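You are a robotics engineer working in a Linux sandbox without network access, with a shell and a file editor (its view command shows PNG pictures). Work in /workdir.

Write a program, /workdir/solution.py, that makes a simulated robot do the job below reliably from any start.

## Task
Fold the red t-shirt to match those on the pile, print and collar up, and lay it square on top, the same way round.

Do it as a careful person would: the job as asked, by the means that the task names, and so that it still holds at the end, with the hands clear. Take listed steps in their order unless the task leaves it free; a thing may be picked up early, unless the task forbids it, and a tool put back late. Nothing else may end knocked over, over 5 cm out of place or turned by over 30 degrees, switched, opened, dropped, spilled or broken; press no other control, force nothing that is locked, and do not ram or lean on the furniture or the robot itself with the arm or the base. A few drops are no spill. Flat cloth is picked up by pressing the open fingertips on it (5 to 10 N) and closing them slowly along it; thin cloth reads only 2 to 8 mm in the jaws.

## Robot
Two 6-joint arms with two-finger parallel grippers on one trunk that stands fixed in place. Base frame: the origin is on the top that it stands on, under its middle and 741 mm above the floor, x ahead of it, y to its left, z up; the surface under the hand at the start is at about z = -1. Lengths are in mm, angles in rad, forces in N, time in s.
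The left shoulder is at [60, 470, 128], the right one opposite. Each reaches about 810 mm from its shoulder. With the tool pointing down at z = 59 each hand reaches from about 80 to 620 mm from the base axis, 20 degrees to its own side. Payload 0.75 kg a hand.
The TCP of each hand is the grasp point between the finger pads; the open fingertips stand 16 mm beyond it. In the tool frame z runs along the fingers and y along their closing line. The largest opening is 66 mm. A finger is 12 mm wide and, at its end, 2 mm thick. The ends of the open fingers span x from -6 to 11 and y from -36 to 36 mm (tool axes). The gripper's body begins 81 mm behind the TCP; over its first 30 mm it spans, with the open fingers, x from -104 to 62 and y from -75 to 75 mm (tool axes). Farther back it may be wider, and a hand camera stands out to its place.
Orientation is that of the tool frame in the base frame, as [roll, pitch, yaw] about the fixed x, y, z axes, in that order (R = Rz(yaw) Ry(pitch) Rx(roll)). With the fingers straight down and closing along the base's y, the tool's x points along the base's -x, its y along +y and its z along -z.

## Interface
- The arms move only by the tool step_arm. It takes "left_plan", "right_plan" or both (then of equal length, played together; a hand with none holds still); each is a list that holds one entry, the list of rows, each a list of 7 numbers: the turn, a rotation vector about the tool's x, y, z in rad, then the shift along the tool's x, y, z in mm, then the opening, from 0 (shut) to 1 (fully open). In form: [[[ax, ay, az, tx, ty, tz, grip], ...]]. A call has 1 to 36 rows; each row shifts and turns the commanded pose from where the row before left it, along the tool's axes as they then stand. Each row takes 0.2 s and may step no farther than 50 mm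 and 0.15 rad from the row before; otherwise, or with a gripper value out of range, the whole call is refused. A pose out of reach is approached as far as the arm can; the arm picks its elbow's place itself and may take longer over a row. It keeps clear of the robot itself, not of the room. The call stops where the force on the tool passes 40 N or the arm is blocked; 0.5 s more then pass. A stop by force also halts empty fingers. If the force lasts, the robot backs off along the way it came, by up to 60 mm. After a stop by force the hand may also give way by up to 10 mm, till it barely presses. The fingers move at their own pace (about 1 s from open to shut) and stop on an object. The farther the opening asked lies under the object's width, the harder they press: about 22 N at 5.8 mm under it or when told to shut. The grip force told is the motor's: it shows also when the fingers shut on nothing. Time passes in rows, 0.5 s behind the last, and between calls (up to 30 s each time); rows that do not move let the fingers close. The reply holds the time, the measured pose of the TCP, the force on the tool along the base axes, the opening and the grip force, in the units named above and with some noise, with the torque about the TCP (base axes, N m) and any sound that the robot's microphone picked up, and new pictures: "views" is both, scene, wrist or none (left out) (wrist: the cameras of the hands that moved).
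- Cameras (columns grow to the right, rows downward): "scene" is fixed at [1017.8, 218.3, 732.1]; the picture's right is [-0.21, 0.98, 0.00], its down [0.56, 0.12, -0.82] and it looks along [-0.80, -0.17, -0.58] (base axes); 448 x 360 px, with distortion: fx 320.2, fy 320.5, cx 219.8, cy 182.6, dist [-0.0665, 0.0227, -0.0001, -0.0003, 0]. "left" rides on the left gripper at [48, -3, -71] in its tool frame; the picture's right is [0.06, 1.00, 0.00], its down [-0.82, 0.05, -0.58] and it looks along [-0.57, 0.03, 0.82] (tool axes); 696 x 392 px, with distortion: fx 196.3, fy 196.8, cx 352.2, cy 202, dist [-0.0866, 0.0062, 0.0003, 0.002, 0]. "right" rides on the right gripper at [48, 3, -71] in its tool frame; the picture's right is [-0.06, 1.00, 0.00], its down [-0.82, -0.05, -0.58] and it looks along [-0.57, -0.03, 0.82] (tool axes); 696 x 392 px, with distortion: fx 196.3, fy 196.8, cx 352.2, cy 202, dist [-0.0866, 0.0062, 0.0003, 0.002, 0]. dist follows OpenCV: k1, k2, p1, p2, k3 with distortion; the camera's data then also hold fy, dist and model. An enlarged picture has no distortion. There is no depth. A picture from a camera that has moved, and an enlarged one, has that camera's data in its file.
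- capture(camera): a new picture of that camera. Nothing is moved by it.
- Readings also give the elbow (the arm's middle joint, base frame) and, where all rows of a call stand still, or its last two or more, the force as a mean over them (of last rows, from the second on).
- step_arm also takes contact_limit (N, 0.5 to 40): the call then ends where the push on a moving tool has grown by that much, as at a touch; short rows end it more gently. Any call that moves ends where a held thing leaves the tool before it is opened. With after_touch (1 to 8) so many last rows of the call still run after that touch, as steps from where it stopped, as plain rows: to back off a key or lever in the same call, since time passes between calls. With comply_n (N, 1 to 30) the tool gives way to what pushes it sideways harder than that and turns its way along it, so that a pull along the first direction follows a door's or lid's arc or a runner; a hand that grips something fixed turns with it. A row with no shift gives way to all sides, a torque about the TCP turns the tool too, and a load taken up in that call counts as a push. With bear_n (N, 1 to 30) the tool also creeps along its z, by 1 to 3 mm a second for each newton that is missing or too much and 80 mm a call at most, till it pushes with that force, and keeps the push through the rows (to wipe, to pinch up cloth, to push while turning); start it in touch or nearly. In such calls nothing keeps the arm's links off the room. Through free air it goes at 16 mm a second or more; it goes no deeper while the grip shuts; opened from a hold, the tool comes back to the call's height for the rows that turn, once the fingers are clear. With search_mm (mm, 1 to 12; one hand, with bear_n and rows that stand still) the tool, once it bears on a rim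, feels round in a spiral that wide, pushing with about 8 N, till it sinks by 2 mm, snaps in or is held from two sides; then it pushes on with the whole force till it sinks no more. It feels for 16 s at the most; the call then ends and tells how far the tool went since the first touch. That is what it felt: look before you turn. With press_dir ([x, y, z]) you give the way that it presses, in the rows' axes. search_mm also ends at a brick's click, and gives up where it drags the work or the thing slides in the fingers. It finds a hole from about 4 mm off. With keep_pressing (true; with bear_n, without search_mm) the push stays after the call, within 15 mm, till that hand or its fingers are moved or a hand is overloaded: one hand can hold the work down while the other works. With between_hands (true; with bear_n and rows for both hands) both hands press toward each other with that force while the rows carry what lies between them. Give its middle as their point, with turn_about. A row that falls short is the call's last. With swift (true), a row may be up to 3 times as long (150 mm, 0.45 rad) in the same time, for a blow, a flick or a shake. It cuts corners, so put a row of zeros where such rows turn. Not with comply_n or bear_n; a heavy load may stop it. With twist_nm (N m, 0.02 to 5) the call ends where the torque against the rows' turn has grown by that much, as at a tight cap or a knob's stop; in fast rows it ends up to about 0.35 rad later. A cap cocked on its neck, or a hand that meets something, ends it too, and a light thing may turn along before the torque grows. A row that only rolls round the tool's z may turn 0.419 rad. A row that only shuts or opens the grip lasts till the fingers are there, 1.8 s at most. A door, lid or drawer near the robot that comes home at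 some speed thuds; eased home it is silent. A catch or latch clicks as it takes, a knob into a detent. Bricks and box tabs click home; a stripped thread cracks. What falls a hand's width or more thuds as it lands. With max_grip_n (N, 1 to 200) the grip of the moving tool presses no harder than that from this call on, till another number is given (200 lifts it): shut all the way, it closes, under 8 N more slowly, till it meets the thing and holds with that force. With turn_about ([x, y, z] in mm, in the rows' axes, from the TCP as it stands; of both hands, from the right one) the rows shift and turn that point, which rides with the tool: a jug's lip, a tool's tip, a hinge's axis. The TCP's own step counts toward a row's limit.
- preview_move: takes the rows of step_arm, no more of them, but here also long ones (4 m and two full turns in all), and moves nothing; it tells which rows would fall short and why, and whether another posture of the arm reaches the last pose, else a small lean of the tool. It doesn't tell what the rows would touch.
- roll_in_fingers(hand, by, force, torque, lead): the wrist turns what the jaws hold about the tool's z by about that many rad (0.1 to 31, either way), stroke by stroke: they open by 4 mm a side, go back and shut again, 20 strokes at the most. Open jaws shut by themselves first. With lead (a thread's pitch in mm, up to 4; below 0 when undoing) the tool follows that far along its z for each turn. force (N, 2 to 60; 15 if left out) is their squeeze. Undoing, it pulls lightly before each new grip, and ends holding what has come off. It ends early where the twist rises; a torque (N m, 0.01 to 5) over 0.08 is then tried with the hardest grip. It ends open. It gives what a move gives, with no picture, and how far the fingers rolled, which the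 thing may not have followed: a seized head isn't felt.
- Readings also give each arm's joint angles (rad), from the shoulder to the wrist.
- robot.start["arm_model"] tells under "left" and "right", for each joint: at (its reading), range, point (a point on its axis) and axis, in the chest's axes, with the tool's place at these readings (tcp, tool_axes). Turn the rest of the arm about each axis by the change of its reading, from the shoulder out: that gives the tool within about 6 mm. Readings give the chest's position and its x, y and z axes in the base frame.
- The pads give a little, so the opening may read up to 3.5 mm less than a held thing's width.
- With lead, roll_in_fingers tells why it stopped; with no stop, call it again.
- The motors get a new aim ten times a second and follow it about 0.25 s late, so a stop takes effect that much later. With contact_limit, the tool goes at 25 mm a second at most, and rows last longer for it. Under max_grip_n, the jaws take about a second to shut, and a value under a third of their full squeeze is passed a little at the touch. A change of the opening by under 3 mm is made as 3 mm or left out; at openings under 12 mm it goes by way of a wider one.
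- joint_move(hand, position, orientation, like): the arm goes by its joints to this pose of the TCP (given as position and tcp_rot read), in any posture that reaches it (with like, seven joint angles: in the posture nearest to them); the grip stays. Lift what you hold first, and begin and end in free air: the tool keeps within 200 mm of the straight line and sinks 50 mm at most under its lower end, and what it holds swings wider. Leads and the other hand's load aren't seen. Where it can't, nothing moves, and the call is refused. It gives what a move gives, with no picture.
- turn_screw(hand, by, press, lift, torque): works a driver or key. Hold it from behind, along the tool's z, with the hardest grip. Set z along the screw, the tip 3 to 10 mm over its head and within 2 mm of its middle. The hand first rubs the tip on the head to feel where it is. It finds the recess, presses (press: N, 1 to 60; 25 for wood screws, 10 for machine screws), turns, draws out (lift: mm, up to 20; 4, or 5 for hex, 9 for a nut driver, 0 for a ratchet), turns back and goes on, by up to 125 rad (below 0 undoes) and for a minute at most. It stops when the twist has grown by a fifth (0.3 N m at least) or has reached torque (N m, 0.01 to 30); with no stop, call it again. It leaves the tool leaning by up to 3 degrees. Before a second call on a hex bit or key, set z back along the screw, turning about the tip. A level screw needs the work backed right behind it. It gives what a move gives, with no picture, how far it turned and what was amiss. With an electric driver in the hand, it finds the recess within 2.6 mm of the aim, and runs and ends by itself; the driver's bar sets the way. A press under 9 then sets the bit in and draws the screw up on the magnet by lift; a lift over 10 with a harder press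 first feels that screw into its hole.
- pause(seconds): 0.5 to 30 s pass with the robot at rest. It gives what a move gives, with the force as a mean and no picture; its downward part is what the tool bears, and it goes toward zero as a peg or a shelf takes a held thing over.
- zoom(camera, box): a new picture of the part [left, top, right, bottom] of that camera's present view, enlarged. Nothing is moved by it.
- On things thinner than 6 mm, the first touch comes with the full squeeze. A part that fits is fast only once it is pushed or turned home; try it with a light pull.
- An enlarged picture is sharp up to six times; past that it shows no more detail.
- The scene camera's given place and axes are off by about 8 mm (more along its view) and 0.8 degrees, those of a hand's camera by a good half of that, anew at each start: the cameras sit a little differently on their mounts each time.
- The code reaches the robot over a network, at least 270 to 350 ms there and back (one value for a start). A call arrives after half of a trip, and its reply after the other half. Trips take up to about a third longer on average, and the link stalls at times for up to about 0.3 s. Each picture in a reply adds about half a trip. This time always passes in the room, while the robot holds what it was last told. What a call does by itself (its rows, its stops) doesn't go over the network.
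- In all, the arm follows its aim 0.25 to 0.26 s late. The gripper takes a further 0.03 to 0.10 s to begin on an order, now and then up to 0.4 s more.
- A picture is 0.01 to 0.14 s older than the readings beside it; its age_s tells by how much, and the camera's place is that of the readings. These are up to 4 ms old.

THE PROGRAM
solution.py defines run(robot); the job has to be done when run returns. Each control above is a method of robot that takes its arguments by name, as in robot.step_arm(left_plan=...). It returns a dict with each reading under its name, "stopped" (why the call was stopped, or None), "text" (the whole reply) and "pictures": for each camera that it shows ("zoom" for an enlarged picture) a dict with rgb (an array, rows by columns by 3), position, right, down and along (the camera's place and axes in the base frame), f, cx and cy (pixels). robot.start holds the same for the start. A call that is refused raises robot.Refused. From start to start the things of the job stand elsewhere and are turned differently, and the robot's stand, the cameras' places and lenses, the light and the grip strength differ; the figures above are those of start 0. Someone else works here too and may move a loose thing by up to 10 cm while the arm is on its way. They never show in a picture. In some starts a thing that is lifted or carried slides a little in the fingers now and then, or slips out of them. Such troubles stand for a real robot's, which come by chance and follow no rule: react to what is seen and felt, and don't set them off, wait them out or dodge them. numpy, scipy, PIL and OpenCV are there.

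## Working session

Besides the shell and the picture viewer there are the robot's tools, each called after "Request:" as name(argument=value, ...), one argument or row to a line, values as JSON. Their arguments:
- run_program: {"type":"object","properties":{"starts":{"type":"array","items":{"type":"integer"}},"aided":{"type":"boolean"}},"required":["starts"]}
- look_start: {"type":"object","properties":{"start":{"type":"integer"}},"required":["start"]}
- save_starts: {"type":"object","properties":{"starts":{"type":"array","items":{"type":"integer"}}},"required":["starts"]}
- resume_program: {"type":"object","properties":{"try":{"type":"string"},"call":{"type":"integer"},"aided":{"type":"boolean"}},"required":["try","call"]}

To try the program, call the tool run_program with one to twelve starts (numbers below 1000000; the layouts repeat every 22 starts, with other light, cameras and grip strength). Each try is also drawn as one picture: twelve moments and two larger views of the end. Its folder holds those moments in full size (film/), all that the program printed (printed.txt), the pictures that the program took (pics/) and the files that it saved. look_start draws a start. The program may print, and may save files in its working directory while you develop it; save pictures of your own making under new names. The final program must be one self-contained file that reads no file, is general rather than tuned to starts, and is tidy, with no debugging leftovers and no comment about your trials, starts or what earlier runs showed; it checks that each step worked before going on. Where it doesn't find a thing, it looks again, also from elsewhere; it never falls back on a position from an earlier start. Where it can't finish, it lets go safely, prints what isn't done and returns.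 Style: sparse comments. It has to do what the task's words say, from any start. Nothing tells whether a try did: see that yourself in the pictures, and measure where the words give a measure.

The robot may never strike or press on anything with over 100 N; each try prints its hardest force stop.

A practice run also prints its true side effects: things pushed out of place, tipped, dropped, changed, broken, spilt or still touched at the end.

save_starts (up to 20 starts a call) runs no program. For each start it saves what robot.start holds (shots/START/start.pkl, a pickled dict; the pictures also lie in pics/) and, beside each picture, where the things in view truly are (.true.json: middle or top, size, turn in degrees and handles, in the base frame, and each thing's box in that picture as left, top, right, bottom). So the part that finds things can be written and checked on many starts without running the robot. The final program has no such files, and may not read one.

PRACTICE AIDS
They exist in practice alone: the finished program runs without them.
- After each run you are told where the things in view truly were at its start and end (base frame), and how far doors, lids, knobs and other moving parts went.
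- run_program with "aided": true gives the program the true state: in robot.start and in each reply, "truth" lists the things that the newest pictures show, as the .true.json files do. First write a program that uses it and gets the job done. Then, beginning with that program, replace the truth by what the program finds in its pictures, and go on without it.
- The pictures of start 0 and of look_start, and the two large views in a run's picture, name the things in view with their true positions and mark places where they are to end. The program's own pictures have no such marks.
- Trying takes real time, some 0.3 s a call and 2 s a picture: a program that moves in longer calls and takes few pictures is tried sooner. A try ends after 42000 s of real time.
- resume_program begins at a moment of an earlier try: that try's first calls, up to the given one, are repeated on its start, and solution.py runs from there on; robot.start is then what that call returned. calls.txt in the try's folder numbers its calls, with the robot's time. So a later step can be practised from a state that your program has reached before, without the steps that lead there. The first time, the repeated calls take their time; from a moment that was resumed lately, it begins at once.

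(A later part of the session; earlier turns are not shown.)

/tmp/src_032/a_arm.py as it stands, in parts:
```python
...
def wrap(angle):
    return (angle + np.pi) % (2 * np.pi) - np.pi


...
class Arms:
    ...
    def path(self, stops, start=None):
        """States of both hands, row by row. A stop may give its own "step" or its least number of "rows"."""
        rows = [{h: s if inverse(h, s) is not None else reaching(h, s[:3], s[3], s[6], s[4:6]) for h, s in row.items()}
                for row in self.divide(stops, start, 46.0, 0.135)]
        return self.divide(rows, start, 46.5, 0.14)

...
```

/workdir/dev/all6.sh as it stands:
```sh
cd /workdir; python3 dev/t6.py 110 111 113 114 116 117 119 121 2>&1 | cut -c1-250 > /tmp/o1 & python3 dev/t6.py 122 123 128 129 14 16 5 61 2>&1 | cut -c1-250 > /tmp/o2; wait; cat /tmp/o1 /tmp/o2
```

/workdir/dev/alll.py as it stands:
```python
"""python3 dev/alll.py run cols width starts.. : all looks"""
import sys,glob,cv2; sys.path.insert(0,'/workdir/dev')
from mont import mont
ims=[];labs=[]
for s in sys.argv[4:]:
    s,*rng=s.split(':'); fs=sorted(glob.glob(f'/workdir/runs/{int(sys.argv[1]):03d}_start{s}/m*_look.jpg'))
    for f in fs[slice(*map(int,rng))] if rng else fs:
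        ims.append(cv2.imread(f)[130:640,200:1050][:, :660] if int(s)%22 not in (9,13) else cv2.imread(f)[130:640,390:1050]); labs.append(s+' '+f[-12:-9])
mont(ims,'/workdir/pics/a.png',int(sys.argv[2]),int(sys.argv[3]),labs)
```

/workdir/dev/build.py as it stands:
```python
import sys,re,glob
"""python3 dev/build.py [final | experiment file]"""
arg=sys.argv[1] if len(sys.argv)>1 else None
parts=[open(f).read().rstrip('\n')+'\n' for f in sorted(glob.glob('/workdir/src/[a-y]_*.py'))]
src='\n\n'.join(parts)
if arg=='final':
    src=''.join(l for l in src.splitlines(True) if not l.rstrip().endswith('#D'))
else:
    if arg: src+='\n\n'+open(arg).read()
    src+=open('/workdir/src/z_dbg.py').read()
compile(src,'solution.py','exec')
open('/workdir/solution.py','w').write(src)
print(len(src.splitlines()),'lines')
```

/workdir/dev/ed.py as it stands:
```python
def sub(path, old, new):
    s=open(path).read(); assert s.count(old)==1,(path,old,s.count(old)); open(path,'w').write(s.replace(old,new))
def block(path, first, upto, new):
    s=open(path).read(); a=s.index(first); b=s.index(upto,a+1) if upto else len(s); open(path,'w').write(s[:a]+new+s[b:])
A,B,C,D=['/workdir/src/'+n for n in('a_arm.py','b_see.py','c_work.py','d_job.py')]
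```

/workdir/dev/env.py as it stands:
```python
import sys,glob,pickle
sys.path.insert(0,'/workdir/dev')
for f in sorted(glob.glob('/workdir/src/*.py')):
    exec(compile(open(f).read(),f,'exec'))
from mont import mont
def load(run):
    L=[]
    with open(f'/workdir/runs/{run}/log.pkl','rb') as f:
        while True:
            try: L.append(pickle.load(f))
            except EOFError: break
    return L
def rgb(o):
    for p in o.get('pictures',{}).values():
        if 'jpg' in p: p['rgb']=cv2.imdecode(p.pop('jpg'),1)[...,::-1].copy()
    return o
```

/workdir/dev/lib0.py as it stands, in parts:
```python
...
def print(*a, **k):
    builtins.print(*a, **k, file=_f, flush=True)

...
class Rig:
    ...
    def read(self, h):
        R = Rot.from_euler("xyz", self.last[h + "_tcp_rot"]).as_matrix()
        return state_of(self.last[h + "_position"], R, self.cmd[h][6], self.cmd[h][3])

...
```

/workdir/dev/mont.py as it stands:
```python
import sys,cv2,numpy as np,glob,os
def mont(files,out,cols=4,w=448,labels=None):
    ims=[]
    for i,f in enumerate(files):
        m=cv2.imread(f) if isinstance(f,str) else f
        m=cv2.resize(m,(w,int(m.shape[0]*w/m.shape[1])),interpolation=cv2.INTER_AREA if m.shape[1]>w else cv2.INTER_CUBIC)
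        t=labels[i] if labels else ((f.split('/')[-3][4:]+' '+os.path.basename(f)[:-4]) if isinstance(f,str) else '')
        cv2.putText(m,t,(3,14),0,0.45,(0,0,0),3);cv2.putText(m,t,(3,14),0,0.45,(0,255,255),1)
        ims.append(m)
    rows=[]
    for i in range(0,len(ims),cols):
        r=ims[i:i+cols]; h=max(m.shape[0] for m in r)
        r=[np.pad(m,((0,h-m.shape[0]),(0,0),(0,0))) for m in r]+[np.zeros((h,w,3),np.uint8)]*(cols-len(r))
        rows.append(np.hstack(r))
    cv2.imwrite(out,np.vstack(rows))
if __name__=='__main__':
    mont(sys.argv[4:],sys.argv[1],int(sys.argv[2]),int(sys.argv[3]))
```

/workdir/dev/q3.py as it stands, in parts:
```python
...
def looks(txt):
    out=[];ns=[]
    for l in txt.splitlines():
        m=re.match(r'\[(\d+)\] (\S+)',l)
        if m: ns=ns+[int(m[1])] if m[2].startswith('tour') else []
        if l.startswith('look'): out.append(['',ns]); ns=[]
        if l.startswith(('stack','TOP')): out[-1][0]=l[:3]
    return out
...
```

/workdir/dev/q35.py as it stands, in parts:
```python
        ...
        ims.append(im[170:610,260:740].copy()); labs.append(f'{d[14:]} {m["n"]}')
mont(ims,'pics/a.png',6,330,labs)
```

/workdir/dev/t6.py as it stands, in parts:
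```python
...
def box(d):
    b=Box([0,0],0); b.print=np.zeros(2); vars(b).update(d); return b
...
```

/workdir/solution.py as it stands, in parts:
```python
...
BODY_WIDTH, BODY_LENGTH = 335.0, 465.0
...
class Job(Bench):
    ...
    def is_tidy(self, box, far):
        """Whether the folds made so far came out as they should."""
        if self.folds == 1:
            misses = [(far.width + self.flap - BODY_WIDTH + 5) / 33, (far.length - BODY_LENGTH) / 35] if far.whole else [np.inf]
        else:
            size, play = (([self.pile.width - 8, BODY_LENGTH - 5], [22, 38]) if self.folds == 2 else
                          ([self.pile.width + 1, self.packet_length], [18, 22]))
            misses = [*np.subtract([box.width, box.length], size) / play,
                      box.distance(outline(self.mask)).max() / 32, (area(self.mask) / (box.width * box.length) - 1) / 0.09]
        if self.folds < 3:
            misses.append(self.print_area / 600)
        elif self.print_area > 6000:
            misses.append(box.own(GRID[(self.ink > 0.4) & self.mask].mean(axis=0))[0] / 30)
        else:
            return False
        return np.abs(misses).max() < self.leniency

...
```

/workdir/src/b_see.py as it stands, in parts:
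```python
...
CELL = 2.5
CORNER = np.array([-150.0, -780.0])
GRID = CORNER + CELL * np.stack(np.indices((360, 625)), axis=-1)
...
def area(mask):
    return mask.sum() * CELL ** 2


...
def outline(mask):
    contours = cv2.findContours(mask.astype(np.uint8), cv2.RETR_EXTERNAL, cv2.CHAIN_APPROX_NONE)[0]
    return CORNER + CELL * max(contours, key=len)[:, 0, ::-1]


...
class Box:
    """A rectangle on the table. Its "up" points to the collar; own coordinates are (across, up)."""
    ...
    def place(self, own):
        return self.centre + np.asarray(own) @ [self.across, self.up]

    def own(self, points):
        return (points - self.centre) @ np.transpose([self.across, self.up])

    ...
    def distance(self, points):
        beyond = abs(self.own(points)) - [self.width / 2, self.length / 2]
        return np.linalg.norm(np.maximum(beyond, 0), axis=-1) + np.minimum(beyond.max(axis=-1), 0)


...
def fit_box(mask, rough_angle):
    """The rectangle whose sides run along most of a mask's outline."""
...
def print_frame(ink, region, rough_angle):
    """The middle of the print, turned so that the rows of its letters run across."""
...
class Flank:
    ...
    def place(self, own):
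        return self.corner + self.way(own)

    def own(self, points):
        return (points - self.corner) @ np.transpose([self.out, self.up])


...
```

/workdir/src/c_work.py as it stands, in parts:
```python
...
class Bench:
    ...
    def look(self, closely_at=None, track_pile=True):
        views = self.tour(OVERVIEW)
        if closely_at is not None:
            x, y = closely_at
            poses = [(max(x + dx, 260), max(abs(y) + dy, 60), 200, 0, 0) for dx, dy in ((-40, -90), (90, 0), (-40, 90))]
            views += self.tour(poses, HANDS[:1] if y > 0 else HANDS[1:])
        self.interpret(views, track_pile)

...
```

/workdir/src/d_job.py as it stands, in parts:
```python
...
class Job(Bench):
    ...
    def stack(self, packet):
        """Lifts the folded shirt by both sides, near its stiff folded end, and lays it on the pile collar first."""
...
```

```bash
cd /workdir && cat > dev/q36.py <<'E'
"""packets: print offset, angle, outline"""
__name__='x'
exec(open('/workdir/dev/replay.py').read())
rows=[]
for d in sys.argv[1:]:
    try: ms=pickle.load(open(d+('/looks.pkl' if os.path.exists(d+'/looks.pkl') else '/masks.pkl'),'rb'))
    except FileNotFoundError: continue
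    for k,m in enumerate(ms):
        M=m['mask']; ink=m['ink'].astype(float)
        if k<1 or not(35000<area(M)<62000 and 75000<area(ms[k-1]['mask'])<105000 and area((ink>.4)&M)>6000 and area((ms[k-1]['ink']>.4)&ms[k-1]['mask'])<600): continue
        s=np.sign(m['pile']['centre'][1]); strip=fit_box(ms[k-1]['mask'],s*1.72); b=fit_box(M,strip.angle+np.pi)
        pf=print_frame(ink,M,b.angle); off=b.own(pf.centre); ang=wrap(pf.angle-b.angle); col=b.own(pf.place([0,100]))[0]
        a,u=b.own(GRID[M]).T
        corner=[np.min(np.hypot(a-sa*b.width/2,u-su*b.length/2)) for sa in(-1,1) for su in(1,-1)]
        rows.append((abs(col),d,m['n'],f"{d[5:8]} {d[14:]:5} n{m['n']} strip {strip.length:.0f} box {b.width:.0f}x{b.length:.0f} off {off[0]:.0f} ang {np.degrees(ang):.0f} col {col:.0f} fill {area(M)/b.width/b.length:.2f} out {b.distance(outline(M)).max():.0f} corners {np.round(corner).astype(int).tolist()}",b))
rows.sort(key=lambda r:-r[0]); print(len(rows),np.percentile([r[0] for r in rows],[50,75,90,95]))
for r in rows[:24]: print(r[3])
pickle.dump([(r[1],r[2],r[3],vars(r[4])) for r in rows],open('/tmp/q36.pkl','wb'))
E
python3 dev/q36.py runs/02[4-9]_* runs/03*; sed -n 43,66p src/z_dbg.py; grep -n "^GRID\|^CELL\|^XS\|^def cells\|^def sample" -A2 src/b_see.py
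```

```text
58 [ 8.61710617 14.7118521  30.08693988 43.03113507]
024 778   n65 strip 459 box 204x254 off -17 ang 22 col -55 fill 0.99 out 11 corners [4, 11, 18, 13]
024 783   n84 strip 465 box 200x247 off 20 ang -18 col 51 fill 0.99 out 10 corners [21, 8, 1, 9]
030 1006  n65 strip 451 box 204x234 off -5 ang 24 col -46 fill 0.99 out 18 corners [16, 8, 20, 9]
031 1996  n65 strip 445 box 210x221 off -3 ang 23 col -42 fill 0.99 out 16 corners [19, 8, 20, 13]
030 1003  n84 strip 468 box 219x273 off -29 ang 2 col -33 fill 0.97 out 10 corners [16, 13, 19, 7]
032 2204  n96 strip 434 box 221x224 off 4 ang 21 col -32 fill 0.94 out 23 corners [36, 13, 46, 22]
025 893   n84 strip 467 box 210x244 off -29 ang 0 col -29 fill 0.98 out 10 corners [21, 11, 19, 14]
030 995   n94 strip 447 box 213x238 off 40 ang 7 col 28 fill 0.99 out 16 corners [33, 8, 2, 17]
024 779   n75 strip 469 box 209x241 off 10 ang -10 col 28 fill 0.97 out 10 corners [19, 19, 6, 10]
024 775   n75 strip 450 box 206x230 off -5 ang 13 col -27 fill 0.98 out 16 corners [8, 11, 12, 7]
032 2200  n194 strip 455 box 254x235 off 51 ang 14 col 27 fill 0.92 out 15 corners [70, 16, 6, 12]
025 884   n74 strip 455 box 201x239 off 3 ang 17 col -27 fill 1.00 out 13 corners [12, 6, 11, 16]
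025 886   n65 strip 465 box 207x240 off 3 ang 14 col -21 fill 0.99 out 16 corners [20, 10, 10, 9]
024 785   n65 strip 458 box 226x252 off -3 ang 8 col -17 fill 0.98 out 12 corners [21, 11, 13, 13]
024 770   n65 strip 457 box 210x246 off -8 ang 4 col -15 fill 0.99 out 14 corners [2, 8, 20, 5]
031 1993  n84 strip 463 box 203x249 off -2 ang -9 col 14 fill 0.99 out 10 corners [10, 8, 20, 7]
032 2200  n282 strip 443 box 216x241 off 19 ang 19 col -13 fill 0.95 out 19 corners [36, 8, 43, 16]
031 1101  n93 strip 457 box 213x236 off -6 ang -11 col 13 fill 0.97 out 13 corners [18, 9, 22, 8]
032 2207  n95 strip 453 box 206x249 off 14 ang 15 col -12 fill 0.98 out 6 corners [20, 6, 6, 11]
031 1157  n84 strip 453 box 202x240 off 6 ang -3 col 11 fill 1.00 out 20 corners [17, 11, 2, 10]
030 1007  n65 strip 450 box 218x243 off 16 ang 3 col 11 fill 0.98 out 10 corners [27, 7, 6, 12]
032 2210  n85 strip 444 box 221x244 off 28 ang 10 col 11 fill 0.99 out 15 corners [17, 11, 4, 16]
030 1003  n154 strip 467 box 213x248 off -8 ang -11 col 11 fill 0.97 out 10 corners [33, 4, 13, 7]
025 900   n65 strip 460 box 209x234 off 9 ang 11 col -10 fill 1.00 out 18 corners [25, 16, 2, 12]
def mosaic(views, height):
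    acc, ws = np.zeros(GRID.shape[:2] + (3,)), np.zeros(GRID.shape[:2])
    for v in views:
        rgb, clear, one, steep = v.from_above(height, v.data["rgb"], v.clear, np.ones_like(v.grey))
        w = ((clear > .99) + 1e-4 * (one > .99)) * np.clip(steep, 0, 1) ** 14
        acc += rgb * w[..., None]; ws += w
    return (acc / (ws[..., None] + 1e-30)).astype(np.uint8)[..., ::-1].copy()


def dbg_map(name, views, height, masks=(), lines=(), points=()):
    im = cv2.resize(mosaic(views, height), None, fx=2, fy=2, interpolation=cv2.INTER_CUBIC)
    px = lambda p: np.round(((np.asarray(p)[..., :2] - CORNER) / CELL * 2 + .5)[..., ::-1]).astype(np.int32)
    for m, col in zip(masks, [(0, 255, 0), (255, 128, 0), (255, 255, 255)]):
        cs = cv2.findContours(m.astype(np.uint8), cv2.RETR_LIST, cv2.CHAIN_APPROX_NONE)[0]
        cv2.polylines(im, [c * 2 for c in cs], True, col, 1)
    for l in lines:
        if isinstance(l, Box):
            l = l.place(np.array([[0, 1], [1, 1], [1, -1], [-1, -1], [-1, 1], [0, 1], [0, .7]]) * [l.width / 2, l.length / 2])
        cv2.polylines(im, [px(l)], True, (255, 255, 0), 1)
    for p in points:
        cv2.circle(im, tuple(map(int, px(p))), 4, (0, 255, 255), 1)
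    for x in range(-100, 750, 100):
        for y in range(-700, 750, 100):
            cv2.drawMarker(im, tuple(map(int, px([x, y]))), (0, 0, 0) if x and y else (255, 0, 0), cv2.MARKER_CROSS, 5, 1)
3:CELL = 2.5
4-CORNER = np.array([-150.0, -780.0])
5:GRID = CORNER + CELL * np.stack(np.indices((360, 625)), axis=-1)
6-RIM = np.array([p for p in itertools.product(np.linspace(-0.5, 0.5, 5), repeat=2) if 0.5 in np.abs(p)])
7-FINGER = np.array([[x * (10.5 + 0.25 * back), y * (4 + 0.5 * back), -back]
--
24:def sample(image, points):
25-    """Values of a map of the table at points."""
26-    cells = np.moveaxis((np.atleast_2d(points) - CORNER) / CELL, -1, 0)
```

```bash
cd /workdir && cat > dev/q37.py <<'E'
__name__='x'
exec(open('/workdir/dev/replay.py').read())
rows=pickle.load(open('/tmp/q36.pkl','rb')); tiles=[]
for d,n,t,b in rows[int(sys.argv[1]):int(sys.argv[2])]:
    im=cv2.imread(sorted(glob.glob(f'{d}/m{n:03d}*look.jpg'))[0]); B=Box(b['centre'],b['angle'])
    g=np.stack(np.meshgrid(np.arange(-150,150),np.arange(160,-160,-1)),-1); p=(B.place(g.reshape(-1,2))-CORNER)/CELL*2+.5
    print(im.shape) if not tiles else 0
    o=cv2.remap(im,p[:,1].reshape(320,300).astype('f'),p[:,0].reshape(320,300).astype('f'),cv2.INTER_CUBIC)
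    o=np.clip(o*1.35,0,255).astype('u1'); w=t.split(); cv2.putText(o,f"{w[1]} {' '.join(w[7:13])}",(2,14),0,.5,(0,255,255)); tiles.append(o)
while len(tiles)%6: tiles.append(tiles[0]*0)
cv2.imwrite('pics/a.png',np.vstack([np.hstack(tiles[i:i+6]) for i in range(0,len(tiles),6)]))
E
python3 dev/q37.py 0 24
```

```text
(720, 1250, 3)
```

View /workdir/pics/a.png

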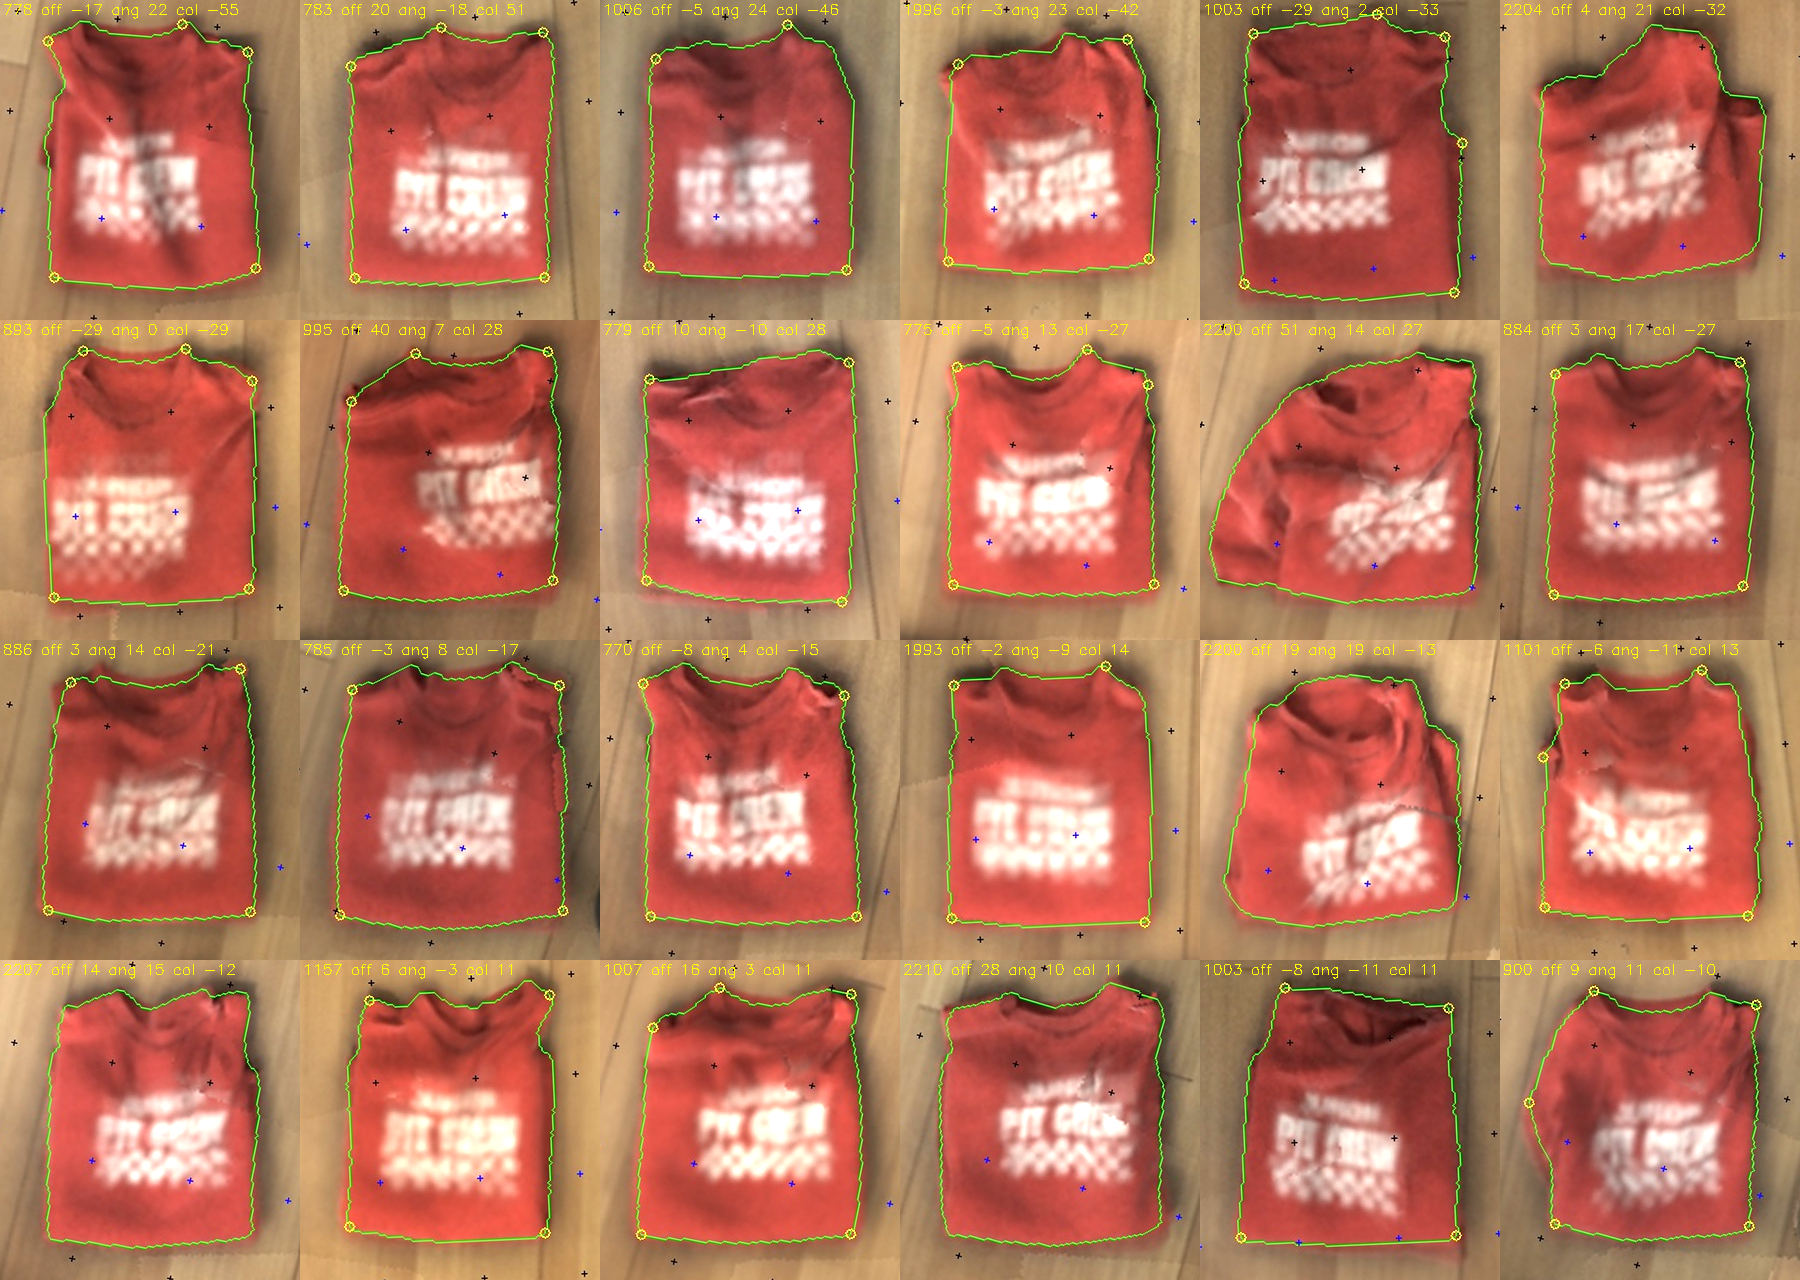

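```bash
cd /workdir && python3 - <<'E'
import pickle,re,numpy as np
rows=pickle.load(open('/tmp/q36.pkl','rb'))
f=sorted((float(re.search(r'fill ([\d.]+)',r[2])[1]),r[2].split()[1]) for r in rows); print(f[:14],f[-3:])
f=sorted((int(re.search(r'strip ([\d.]+)',r[2])[1]),r[2].split()[1]) for r in rows); print(f[:14],f[-3:])
f=sorted((int(re.search(r'out ([\d.]+)',r[2])[1]),r[2].split()[1]) for r in rows); print(f[:3],f[-12:])
f=sorted((int(re.search(r'x(\d+) off',r[2])[1]),r[2].split()[1]) for r in rows); print(f[:8],f[-8:])
f=sorted((int(re.search(r'box (\d+)',r[2])[1]),r[2].split()[1]) for r in rows); print(f[:8],f[-8:])
E
grep -h "^tidy 1" runs/02[4-9]*/verbose.txt runs/03[01]*/verbose.txt | python3 -c "
import sys,re,numpy as np
v=[[float(x) for x in re.findall(r'-?[\d.]+|inf',l[7:])] for l in sys.stdin]; v=np.array([x for x in v if len(x)==3]); print(len(v),np.sort(v[:,1]*35+465).round())"
```

```text
[(0.92, '2200'), (0.94, '2204'), (0.95, '2200'), (0.97, '1003'), (0.97, '1003'), (0.97, '1101'), (0.97, '2200'), (0.97, '2202'), (0.97, '779'), (0.98, '1004'), (0.98, '1005'), (0.98, '1007'), (0.98, '1113'), (0.98, '1985')] [(1.0, '789'), (1.0, '884'), (1.0, '900')]
[(434, '2204'), (442, '1004'), (442, '992'), (443, '2200'), (444, '1985'), (444, '2210'), (444, '881'), (445, '1996'), (445, '784'), (447, '995'), (449, '2202'), (450, '1007'), (450, '775'), (450, '990')] [(467, '999'), (468, '1003'), (469, '779')]
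[(6, '2207'), (9, '887'), (10, '1003')] [(18, '1006'), (18, '1982'), (18, '2000'), (18, '883'), (18, '900'), (19, '2200'), (19, '2208'), (20, '1157'), (21, '784'), (22, '2200'), (22, '892'), (23, '2204')]
[(219, '1985'), (221, '1996'), (224, '2204'), (224, '784'), (228, '1005'), (230, '2201'), (230, '775'), (231, '1329')] [(252, '785'), (253, '1982'), (254, '778'), (255, '1009'), (255, '772'), (256, '787'), (261, '2202'), (273, '1003')]
[(197, '1009'), (197, '881'), (197, '898'), (200, '783'), (201, '1985'), (201, '884'), (202, '1157'), (202, '1329')] [(221, '2204'), (221, '2209'), (221, '2210'), (221, '892'), (222, '1005'), (226, '785'), (254, '2200'), (256, '2200')]
48 [447. 448. 449. 450. 451. 451. 451. 452. 453. 453. 457. 458. 458. 459.
 459. 459. 460. 460. 463. 463. 463. 463. 464. 464. 465. 465. 465. 466.
 466. 466. 466. 466. 466. 467. 467. 468. 469. 470. 471. 472. 473. 474.
 475. 477. 478. 478. 479. 479.]
```

```bash
cd /workdir && python3 - <<'E'
exec(open('dev/ed.py').read())
sub(D,'''            size, play = (([self.pile.width - 8, BODY_LENGTH - 5], [22, 38]) if self.folds == 2 else
                          ([self.pile.width + 1, self.packet_length], [18, 22]))
            misses = [*np.subtract([box.width, box.length], size) / play,
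                      box.distance(outline(self.mask)).max() / 32, (area(self.mask) / (box.width * box.length) - 1) / 0.09]
''','''            shape = box.width, box.length, area(self.mask) / (box.width * box.length), box.distance(outline(self.mask)).max()
            wished, play = (([self.pile.width - 8, BODY_LENGTH - 5, 1, 0], [22, 38, 0.09, 32]) if self.folds == 2 else
                            ([self.pile.width + 1, self.packet_length, 1, 0], [18, 22, 0.043, 32]))
            misses = list(np.subtract(shape, wished) / play)
''')
sub(D,"(far.length - BODY_LENGTH) / 35]","(far.length - BODY_LENGTH) / 28]")
E
sh dev/all6.sh 2>&1 | tail -30; python3 dev/build.py final; awk 'length>128' solution.py | wc -l; cp -r src /tmp/src_033; cp solution.py /tmp/final_033.py
```

```text
##### 110 [289. 250.] ([202, -60], -25, 3) ([142, -82], -10, 390, 9) ([225, -405], 98, 47, 55) 275 622 shake spread turnUP turnDOWN again side unstrip half unpack stack off [289. 250.] 169 1 0 272.6 10
##### 111 [ 267. -225.] ([202, 38], 25, 1) ([135, 68], 10, 390, 8) ([225, 405], -98, 46, 55) 295 602 push SHAKE-FAILS spread turnUP turnDOWN again side unstrip half unpack stack off push [ 288. -280.] 16 12 12 265.6 12
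##### 113 [394. 347.] ([202, -8], -25, 0) ([142, -45], -15, 390, 8) ([225, -405], 98, 40, 55) 295 602 shake spread turnUP turnDOWN again side unstrip half unpack push stack off push [391. 230.] -205 7 1 301.4 13
##### 114 [318. 112.] ([158, -68], -10, 7) ([142, -52], -15, 330, 5) ([225, -405], 98, 47, 55) 295 602 push shake spread turnUP turnDOWN again side unstrip half unpack stack off push [304. 262.] 180 19 1 295.6 13
##### 116 [192. 261.] ([172, -90], 0, 11) ([142, -75], -15, 330, 5) ([225, -405], 98, 47, 55) 295 602 shake spread turnUP turnDOWN again side unstrip half unpack stack off [192. 261.] -153 38 0 273.4 14
##### 117 [355. 222.] ([195, -45], -25, 2) ([135, -68], -10, 390, 8) ([225, -405], 98, 44, 55) 295 602 push shake spread turnUP turnDOWN again side unstrip half unpack push stack off push push [347. 236.] -188 6 4 313.6 15
##### 119 [ 212. -262.] ([240, 45], 25, 2) ([135, 68], 10, 390, 8) ([225, 405], -98, 47, 55) 295 602 shake spread turnUP turnDOWN again side unstrip half unpack stack OFF-FAILS [ 212. -262.] -15 15 0 246.3 9
##### 121 [322. 454.] ([202, -8], -25, 0) ([142, -45], -15, 390, 8) ([225, -405], 98, 47, 55) 295 602 shake spread turnUP turnDOWN again side unstrip half unpack push stack off push [310. 244.] 174 0 2 301.2 13
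##### 122 [352. 446.] ([202, -8], -25, 0) ([142, -45], -15, 390, 8) ([240, -412], 102, 51, 55) 305 601 shake spread turnUP turnDOWN again side unstrip half unpack push stack off push [298. 259.] 170 1 2 300.1 14
##### 123 [ 199. -198.] ([202, 68], 25, 3) ([142, 82], 10, 390, 9) ([225, 405], -98, 44, 55) 280 617 push shake spread turnUP turnDOWN again side unstrip half unpack stack off push [ 307. -247.] 2 0 2 295.2 13
##### 128 [295. 276.] ([188, -75], -20, 4) ([135, -75], -10, 390, 9) ([225, -405], 98, 47, 55) 295 602 shake spread turnUP turnDOWN again side unstrip half unpack push stack off push [309. 233.] -177 0 10 295.2 13
##### 129 [276. 197.] ([158, -75], -10, 7) ([142, -68], -15, 330, 5) ([225, -405], 98, 46, 55) 285 612 push shake spread turnUP turnDOWN again side unstrip half unpack stack off push [274. 257.] -169 13 1 291.6 12
##### 14 [225. 198.] ([142, -75], -5, 10) ([128, -52], -10, 330, 7) ([232, -412], 102, 52, 55) 305 599 push shake spread turnUP turnDOWN again side unstrip half unpack push stack off push [291. 267.] 160 2 6 308.7 14
##### 16 [351. 289.] ([188, -38], -20, 2) ([135, -68], -10, 390, 8) ([225, -405], 98, 47, 55) 295 602 shake spread turnUP turnDOWN again side unstrip half unpack push stack off push [327. 250.] 160 0 1 295.6 12
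##### 5 [261. 221.] ([158, -75], -15, 8) ([150, -82], -15, 330, 5) ([225, -405], 98, 47, 55) 280 617 push shake spread turnUP turnDOWN again side unstrip half unpack stack off push [303. 237.] -180 0 1 294.2 12
##### 61 [334. 327.] ([172, -15], -15, 3) ([135, -68], -10, 360, 7) ([225, -405], 98, 48, 55) 295 602 shake spread turnUP turnDOWN again side unstrip half unpack push stack off push [309. 257.] 167 2 1 294.4 13
1609 lines
0
```

Request:
run_program(
  starts=[2211,2212,2213,2214,2215,2216,2217,2218,2219,2220,2221],
)

```text
start 2211: the program ran to its end; ended at 392 s after 103 calls; force stops 0; side effects: none; picture: runs/033_start2211/film.png
truly, at the start (base frame, mm): red t-shirt middle [330.0, -61.0, 20.0], its own corners (two of the hem, then the upper outer ends) [[411.0, -61.0, -8.0], [334.0, -31.0, -5.0], [320.0, 25.0, -9.0], [407.0, -133.0, -9.0]], the middle of its top edge [229.0, -63.0, -1.0], 18% lying open; folded red t-shirt middle [325.0, 448.0, 21.0], turned 92.0 degrees; folded red t-shirt middle [316.0, 447.0, 0.0], turned 89.0 degrees
truly, at the end (base frame, mm): red t-shirt middle [340.0, 444.0, 44.0], its own corners (two of the hem, then the upper outer ends) [[249.0, 398.0, 40.0], [273.0, 510.0, 53.0], [341.0, 510.0, 48.0], [312.0, 400.0, 53.0]], the middle of its top edge [212.0, 465.0, 33.0], 32% lying open; folded red t-shirt middle [330.0, 446.0, 21.0], turned 85.0 degrees; folded red t-shirt middle [322.0, 457.0, 0.0], turned 84.0 degrees
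The shirt lies folded on the pile.

start 2212: the program ran to its end; ended at 439 s after 114 calls; force stops 0; side effects: none; picture: runs/033_start2212/film.png
truly, at the start (base frame, mm): red t-shirt middle [153.0, 218.0, 21.0], its own corners (two of the hem, then the upper outer ends) [[81.0, 253.0, -8.0], [137.0, 192.0, -5.0], [125.0, 136.0, -8.0], [116.0, 316.0, -8.0]], the middle of its top edge [246.0, 175.0, 0.0], 18% lying open; folded red t-shirt middle [150.0, -248.0, 22.0], turned -93.0 degrees; folded red t-shirt middle [159.0, -246.0, 1.0], turned -95.0 degrees
truly, at the end (base frame, mm): red t-shirt middle [132.0, -252.0, 46.0], its own corners (two of the hem, then the upper outer ends) [[218.0, -205.0, 34.0], [197.0, -328.0, 39.0], [158.0, -225.0, 53.0], [181.0, -276.0, 49.0]], the middle of its top edge [253.0, -288.0, 34.0], 29% lying open; folded red t-shirt middle [143.0, -244.0, 22.0], turned -100.0 degrees; folded red t-shirt middle [151.0, -249.0, 1.0], turned -102.0 degrees
The shirt lies folded on the pile.

start 2213: the program ran to its end; ended at 436 s after 118 calls; force stops 1, the hardest at 49 N; side effects: none; picture: runs/033_start2213/film.png
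truly, at the start (base frame, mm): red t-shirt middle [127.0, 137.0, 23.0], its own corners (two of the hem, then the upper outer ends) [[53.0, 168.0, -5.0], [112.0, 110.0, -2.0], [104.0, 54.0, -5.0], [84.0, 233.0, -5.0]], the middle of its top edge [222.0, 99.0, 3.0], 18% lying open; folded red t-shirt middle [155.0, -247.0, 25.0], turned -125.0 degrees; folded red t-shirt middle [165.0, -245.0, 4.0], turned -127.0 degrees
truly, at the end (base frame, mm): red t-shirt middle [139.0, -204.0, 50.0], its own corners (two of the hem, then the upper outer ends) [[219.0, -215.0, 46.0], [160.0, -298.0, 42.0], [102.0, -258.0, 48.0], [183.0, -249.0, 49.0]], the middle of its top edge [230.0, -294.0, 37.0], 29% lying open; folded red t-shirt middle [155.0, -207.0, 25.0], turned -124.0 degrees; folded red t-shirt middle [160.0, -206.0, 4.0], turned -127.0 degrees
The shirt lies folded on the pile.

start 2214: the program ran to its end; ended at 418 s after 109 calls; force stops 0; side effects: none; picture: runs/033_start2214/film.png
truly, at the start (base frame, mm): red t-shirt middle [228.0, -171.0, 27.0], its own corners (two of the hem, then the upper outer ends) [[307.0, -158.0, -1.0], [227.0, -140.0, 2.0], [205.0, -87.0, -2.0], [314.0, -230.0, -2.0]], the middle of its top edge [127.0, -188.0, 6.0], 18% lying open; folded red t-shirt middle [230.0, 196.0, 28.0], turned 60.0 degrees; folded red t-shirt middle [220.0, 193.0, 7.0], turned 57.0 degrees
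truly, at the end (base frame, mm): red t-shirt middle [252.0, 167.0, 55.0], its own corners (two of the hem, then the upper outer ends) [[148.0, 169.0, 46.0], [223.0, 252.0, 42.0], [209.0, 185.0, 54.0], [204.0, 105.0, 62.0]], the middle of its top edge [158.0, 208.0, 41.0], 28% lying open; folded red t-shirt middle [249.0, 180.0, 28.0], turned 67.0 degrees; folded red t-shirt middle [242.0, 186.0, 7.0], turned 66.0 degrees
The shirt lies folded on the pile.

start 2215: the program ran to its end; ended at 372 s after 99 calls; force stops 0; side effects: none; picture: runs/033_start2215/film.png
truly, at the start (base frame, mm): red t-shirt middle [323.0, -111.0, 28.0], its own corners (two of the hem, then the upper outer ends) [[402.0, -128.0, -1.0], [333.0, -82.0, 2.0], [332.0, -25.0, -1.0], [383.0, -198.0, -1.0]], the middle of its top edge [223.0, -91.0, 7.0], 18% lying open; folded red t-shirt middle [395.0, 464.0, 29.0], turned 88.0 degrees; folded red t-shirt middle [386.0, 462.0, 8.0], turned 86.0 degrees
truly, at the end (base frame, mm): red t-shirt middle [410.0, 475.0, 53.0], its own corners (two of the hem, then the upper outer ends) [[318.0, 413.0, 47.0], [343.0, 557.0, 47.0], [397.0, 494.0, 44.0], [430.0, 409.0, 55.0]], the middle of its top edge [273.0, 472.0, 39.0], 31% lying open; folded red t-shirt middle [396.0, 467.0, 29.0], turned 86.0 degrees; folded red t-shirt middle [387.0, 470.0, 8.0], turned 85.0 degrees
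The shirt lies folded on the pile.

start 2216: the program ran to its end; ended at 380 s after 99 calls; force stops 0; side effects: none; picture: runs/033_start2216/film.png
truly, at the start (base frame, mm): red t-shirt middle [402.0, -169.0, 22.0], its own corners (two of the hem, then the upper outer ends) [[480.0, -190.0, -6.0], [413.0, -141.0, -3.0], [414.0, -84.0, -6.0], [458.0, -259.0, -6.0]], the middle of its top edge [303.0, -145.0, 2.0], 17% lying open; folded red t-shirt middle [349.0, 290.0, 24.0], turned 67.0 degrees; folded red t-shirt middle [339.0, 287.0, 3.0], turned 64.0 degrees
truly, at the end (base frame, mm): red t-shirt middle [354.0, 284.0, 48.0], its own corners (two of the hem, then the upper outer ends) [[275.0, 290.0, 42.0], [320.0, 367.0, 43.0], [314.0, 302.0, 53.0], [288.0, 200.0, 42.0]], the middle of its top edge [230.0, 331.0, 32.0], 30% lying open; folded red t-shirt middle [349.0, 293.0, 24.0], turned 63.0 degrees; folded red t-shirt middle [340.0, 292.0, 3.0], turned 62.0 degrees
The shirt lies folded on the pile.

start 2217: the program ran to its end; ended at 378 s after 99 calls; force stops 0; side effects: none; picture: runs/033_start2217/film.png
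truly, at the start (base frame, mm): red t-shirt middle [269.0, -83.0, 28.0], its own corners (two of the hem, then the upper outer ends) [[330.0, -135.0, -1.0], [292.0, -62.0, 2.0], [317.0, -11.0, -1.0], [280.0, -187.0, -1.0]], the middle of its top edge [191.0, -18.0, 7.0], 18% lying open; folded red t-shirt middle [337.0, 330.0, 29.0], turned 67.0 degrees; folded red t-shirt middle [327.0, 330.0, 8.0], turned 64.0 degrees
truly, at the end (base frame, mm): red t-shirt middle [342.0, 322.0, 54.0], its own corners (two of the hem, then the upper outer ends) [[243.0, 297.0, 43.0], [315.0, 409.0, 59.0], [287.0, 354.0, 52.0], [313.0, 266.0, 48.0]], the middle of its top edge [220.0, 355.0, 40.0], 30% lying open; folded red t-shirt middle [337.0, 327.0, 29.0], turned 65.0 degrees; folded red t-shirt middle [329.0, 329.0, 8.0], turned 63.0 degrees
The shirt lies folded on the pile.

start 2218: the program ran to its end; ended at 361 s after 99 calls; force stops 0; side effects: none; picture: runs/033_start2218/film.png
truly, at the start (base frame, mm): red t-shirt middle [410.0, -240.0, 29.0], its own corners (two of the hem, then the upper outer ends) [[484.0, -270.0, 1.0], [424.0, -213.0, 4.0], [432.0, -157.0, 0.0], [454.0, -335.0, 0.0]], the middle of its top edge [314.0, -204.0, 8.0], 18% lying open; folded red t-shirt middle [294.0, 278.0, 30.0], turned 107.0 degrees; folded red t-shirt middle [284.0, 264.0, 9.0], turned 105.0 degrees
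truly, at the end (base frame, mm): red t-shirt middle [304.0, 271.0, 54.0], its own corners (two of the hem, then the upper outer ends) [[242.0, 187.0, 46.0], [232.0, 292.0, 50.0], [227.0, 237.0, 47.0], [296.0, 243.0, 53.0]], the middle of its top edge [181.0, 235.0, 36.0], 30% lying open; folded red t-shirt middle [300.0, 272.0, 30.0], turned 106.0 degrees; folded red t-shirt middle [288.0, 267.0, 9.0], turned 104.0 degrees
The shirt lies folded on the pile.

start 2219: the program ran to its end; ended at 1476 s after 373 calls; force stops 3, the hardest at 47 N; side effects: none; picture: runs/033_start2219/film.png
truly, at the start (base frame, mm): red t-shirt middle [260.0, -254.0, 28.0], its own corners (two of the hem, then the upper outer ends) [[336.0, -279.0, -1.0], [273.0, -226.0, 2.0], [278.0, -169.0, -1.0], [309.0, -346.0, -1.0]], the middle of its top edge [163.0, -222.0, 7.0], 18% lying open; folded red t-shirt middle [285.0, 202.0, 29.0], turned 120.0 degrees; folded red t-shirt middle [279.0, 194.0, 8.0], turned 117.0 degrees
truly, at the end (base frame, mm): red t-shirt middle [315.0, -67.0, 6.0], its own corners (two of the hem, then the upper outer ends) [[265.0, -198.0, -1.0], [442.0, -135.0, 24.0], [471.0, 97.0, 18.0], [229.0, -37.0, -1.0]], the middle of its top edge [272.0, 109.0, 4.0], 63% lying open; folded red t-shirt middle [275.0, 218.0, 29.0], turned 106.0 degrees; folded red t-shirt middle [264.0, 212.0, 8.0], turned 105.0 degrees
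Setback: the right hand does not hold the cloth.
Setback: the pile is not where it was pushed.
Setback: the pile is not where it was pushed.
Not done: the shirt does not lie folded on the pile.

start 2220: the program ran to its end; ended at 386 s after 103 calls; force stops 0; side effects: none; picture: runs/033_start2220/film.png
truly, at the start (base frame, mm): red t-shirt middle [294.0, -167.0, 25.0], its own corners (two of the hem, then the upper outer ends) [[375.0, -166.0, -3.0], [298.0, -136.0, 0.0], [283.0, -81.0, -4.0], [371.0, -239.0, -4.0]], the middle of its top edge [192.0, -170.0, 5.0], 18% lying open; folded red t-shirt middle [272.0, 302.0, 26.0], turned 82.0 degrees; folded red t-shirt middle [262.0, 306.0, 6.0], turned 80.0 degrees
truly, at the end (base frame, mm): red t-shirt middle [302.0, 298.0, 49.0], its own corners (two of the hem, then the upper outer ends) [[229.0, 281.0, 46.0], [263.0, 374.0, 55.0], [236.0, 295.0, 44.0], [262.0, 238.0, 56.0]], the middle of its top edge [173.0, 331.0, 38.0], 32% lying open; folded red t-shirt middle [290.0, 305.0, 26.0], turned 79.0 degrees; folded red t-shirt middle [281.0, 314.0, 6.0], turned 77.0 degrees
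The shirt lies folded on the pile.

start 2221: the program ran to its end; ended at 1186 s after 297 calls; force stops 2, the hardest at 49 N; side effects: none; picture: runs/033_start2221/film.png
truly, at the start (base frame, mm): red t-shirt middle [387.0, -104.0, 26.0], its own corners (two of the hem, then the upper outer ends) [[450.0, -155.0, -2.0], [409.0, -83.0, 1.0], [433.0, -31.0, -3.0], [402.0, -208.0, -3.0]], the middle of its top edge [307.0, -41.0, 6.0], 18% lying open; folded red t-shirt middle [314.0, 346.0, 27.0], turned 118.0 degrees; folded red t-shirt middle [308.0, 338.0, 7.0], turned 116.0 degrees
truly, at the end (base frame, mm): red t-shirt middle [348.0, 333.0, 52.0], its own corners (two of the hem, then the upper outer ends) [[299.0, 252.0, 44.0], [277.0, 366.0, 52.0], [265.0, 304.0, 39.0], [347.0, 302.0, 50.0]], the middle of its top edge [227.0, 275.0, 38.0], 31% lying open; folded red t-shirt middle [338.0, 327.0, 27.0], turned 111.0 degrees; folded red t-shirt middle [327.0, 329.0, 7.0], turned 111.0 degrees
The shirt lies folded on the pile.
```

```bash
cd /workdir && ls runs | grep ^033 && (python3 dev/replay.py runs/033_start2219 runs/033_start221[1-4] > /tmp/r1.txt 2>&1 & python3 dev/replay.py runs/033_start2221 runs/033_start2220 runs/033_start221[5-8] > /tmp/r2.txt 2>&1; wait); tail -5 /tmp/r1.txt /tmp/r2.txt; cat runs/033_start2219/verbose.txt
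```

```text
033_start2211
033_start2212
033_start2213
033_start2214
033_start2215
033_start2216
033_start2217
033_start2218
033_start2219
033_start2220
033_start2221
look 14 area 28387.5 pile [283. 203.] -154 203 223
look 27 area 28137.5 pile [260. 268.] -168 203 221
look 49 area 108162.5 pile [259. 268.] -169 205 221
look 62 area 119387.5 pile [259. 268.] -169 205 221
look 74 area 112031.25 pile [259. 268.] -168 204 221
look 84 area 87418.75 pile [259. 267.] -168 204 223
look 97 area 48981.25 pile [258. 267.] -168 203 220
look 117 area 81800.0 pile [259. 269.] -168 205 223
look 130 area 124400.0 pile [259. 269.] -168 205 223
look 141 area 70225.0 pile [259. 268.] -169 202 220
look 155 area 78731.25 pile [259. 267.] -169 204 220
look 166 area 79331.25 pile [259. 267.] -169 205 220
look 179 area 108900.0 pile [259. 268.] -168 204 221
look 190 area 95443.75 pile [259. 268.] -169 204 219
look 202 area 108587.5 pile [258. 268.] -168 206 221
look 213 area 108600.0 pile [258. 268.] -168 206 221
look 222 area 93718.75 pile [258. 268.] -168 206 221
look 233 area 93137.5 pile [259. 269.] -168 205 221
look 244 area 113193.75 pile [259. 268.] -168 203 220
look 254 area 114206.25 pile [259. 269.] -168 205 223
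look 265 area 109856.25 pile [259. 268.] -168 202 221
look 275 area 116337.5 pile [259. 268.] -168 202 221
look 286 area 126268.75 pile [260. 268.] -168 205 223
look 296 area 114112.5 pile [259. 269.] -168 204 221
look 308 area 42187.5 pile [260. 268.] -168 204 223
look 319 area 119800.0 pile [260. 268.] -168 204 223
look 328 area 107012.5 pile [259. 267.] -168 203 222
look 339 area 123868.75 pile [259. 267.] -168 203 222
look 349 area 107543.75 pile [259. 267.] -168 204 220
look 360 area 103493.75 pile [258. 268.] -168 205 221
look 371 area 99481.25 pile [259. 267.] -169 204 220
look 382 area 113250.0 pile [260. 267.] -169 203 221
look 388 area 113075.0 pile [260. 267.] -169 203 221
look 394 area 113318.75 pile [260. 267.] -169 203 221
look 400 area 120418.75 pile [260. 267.] -169 203 221
look 406 area 120693.75 pile [260. 267.] -169 203 221tail: option used in invalid context -- 5
```

```bash
cd /workdir && cat /tmp/r1.txt /tmp/r2.txt | tail; python3 dev/alll.py 033 6 330 2219 | tail -3
```

```text
(no output)
```

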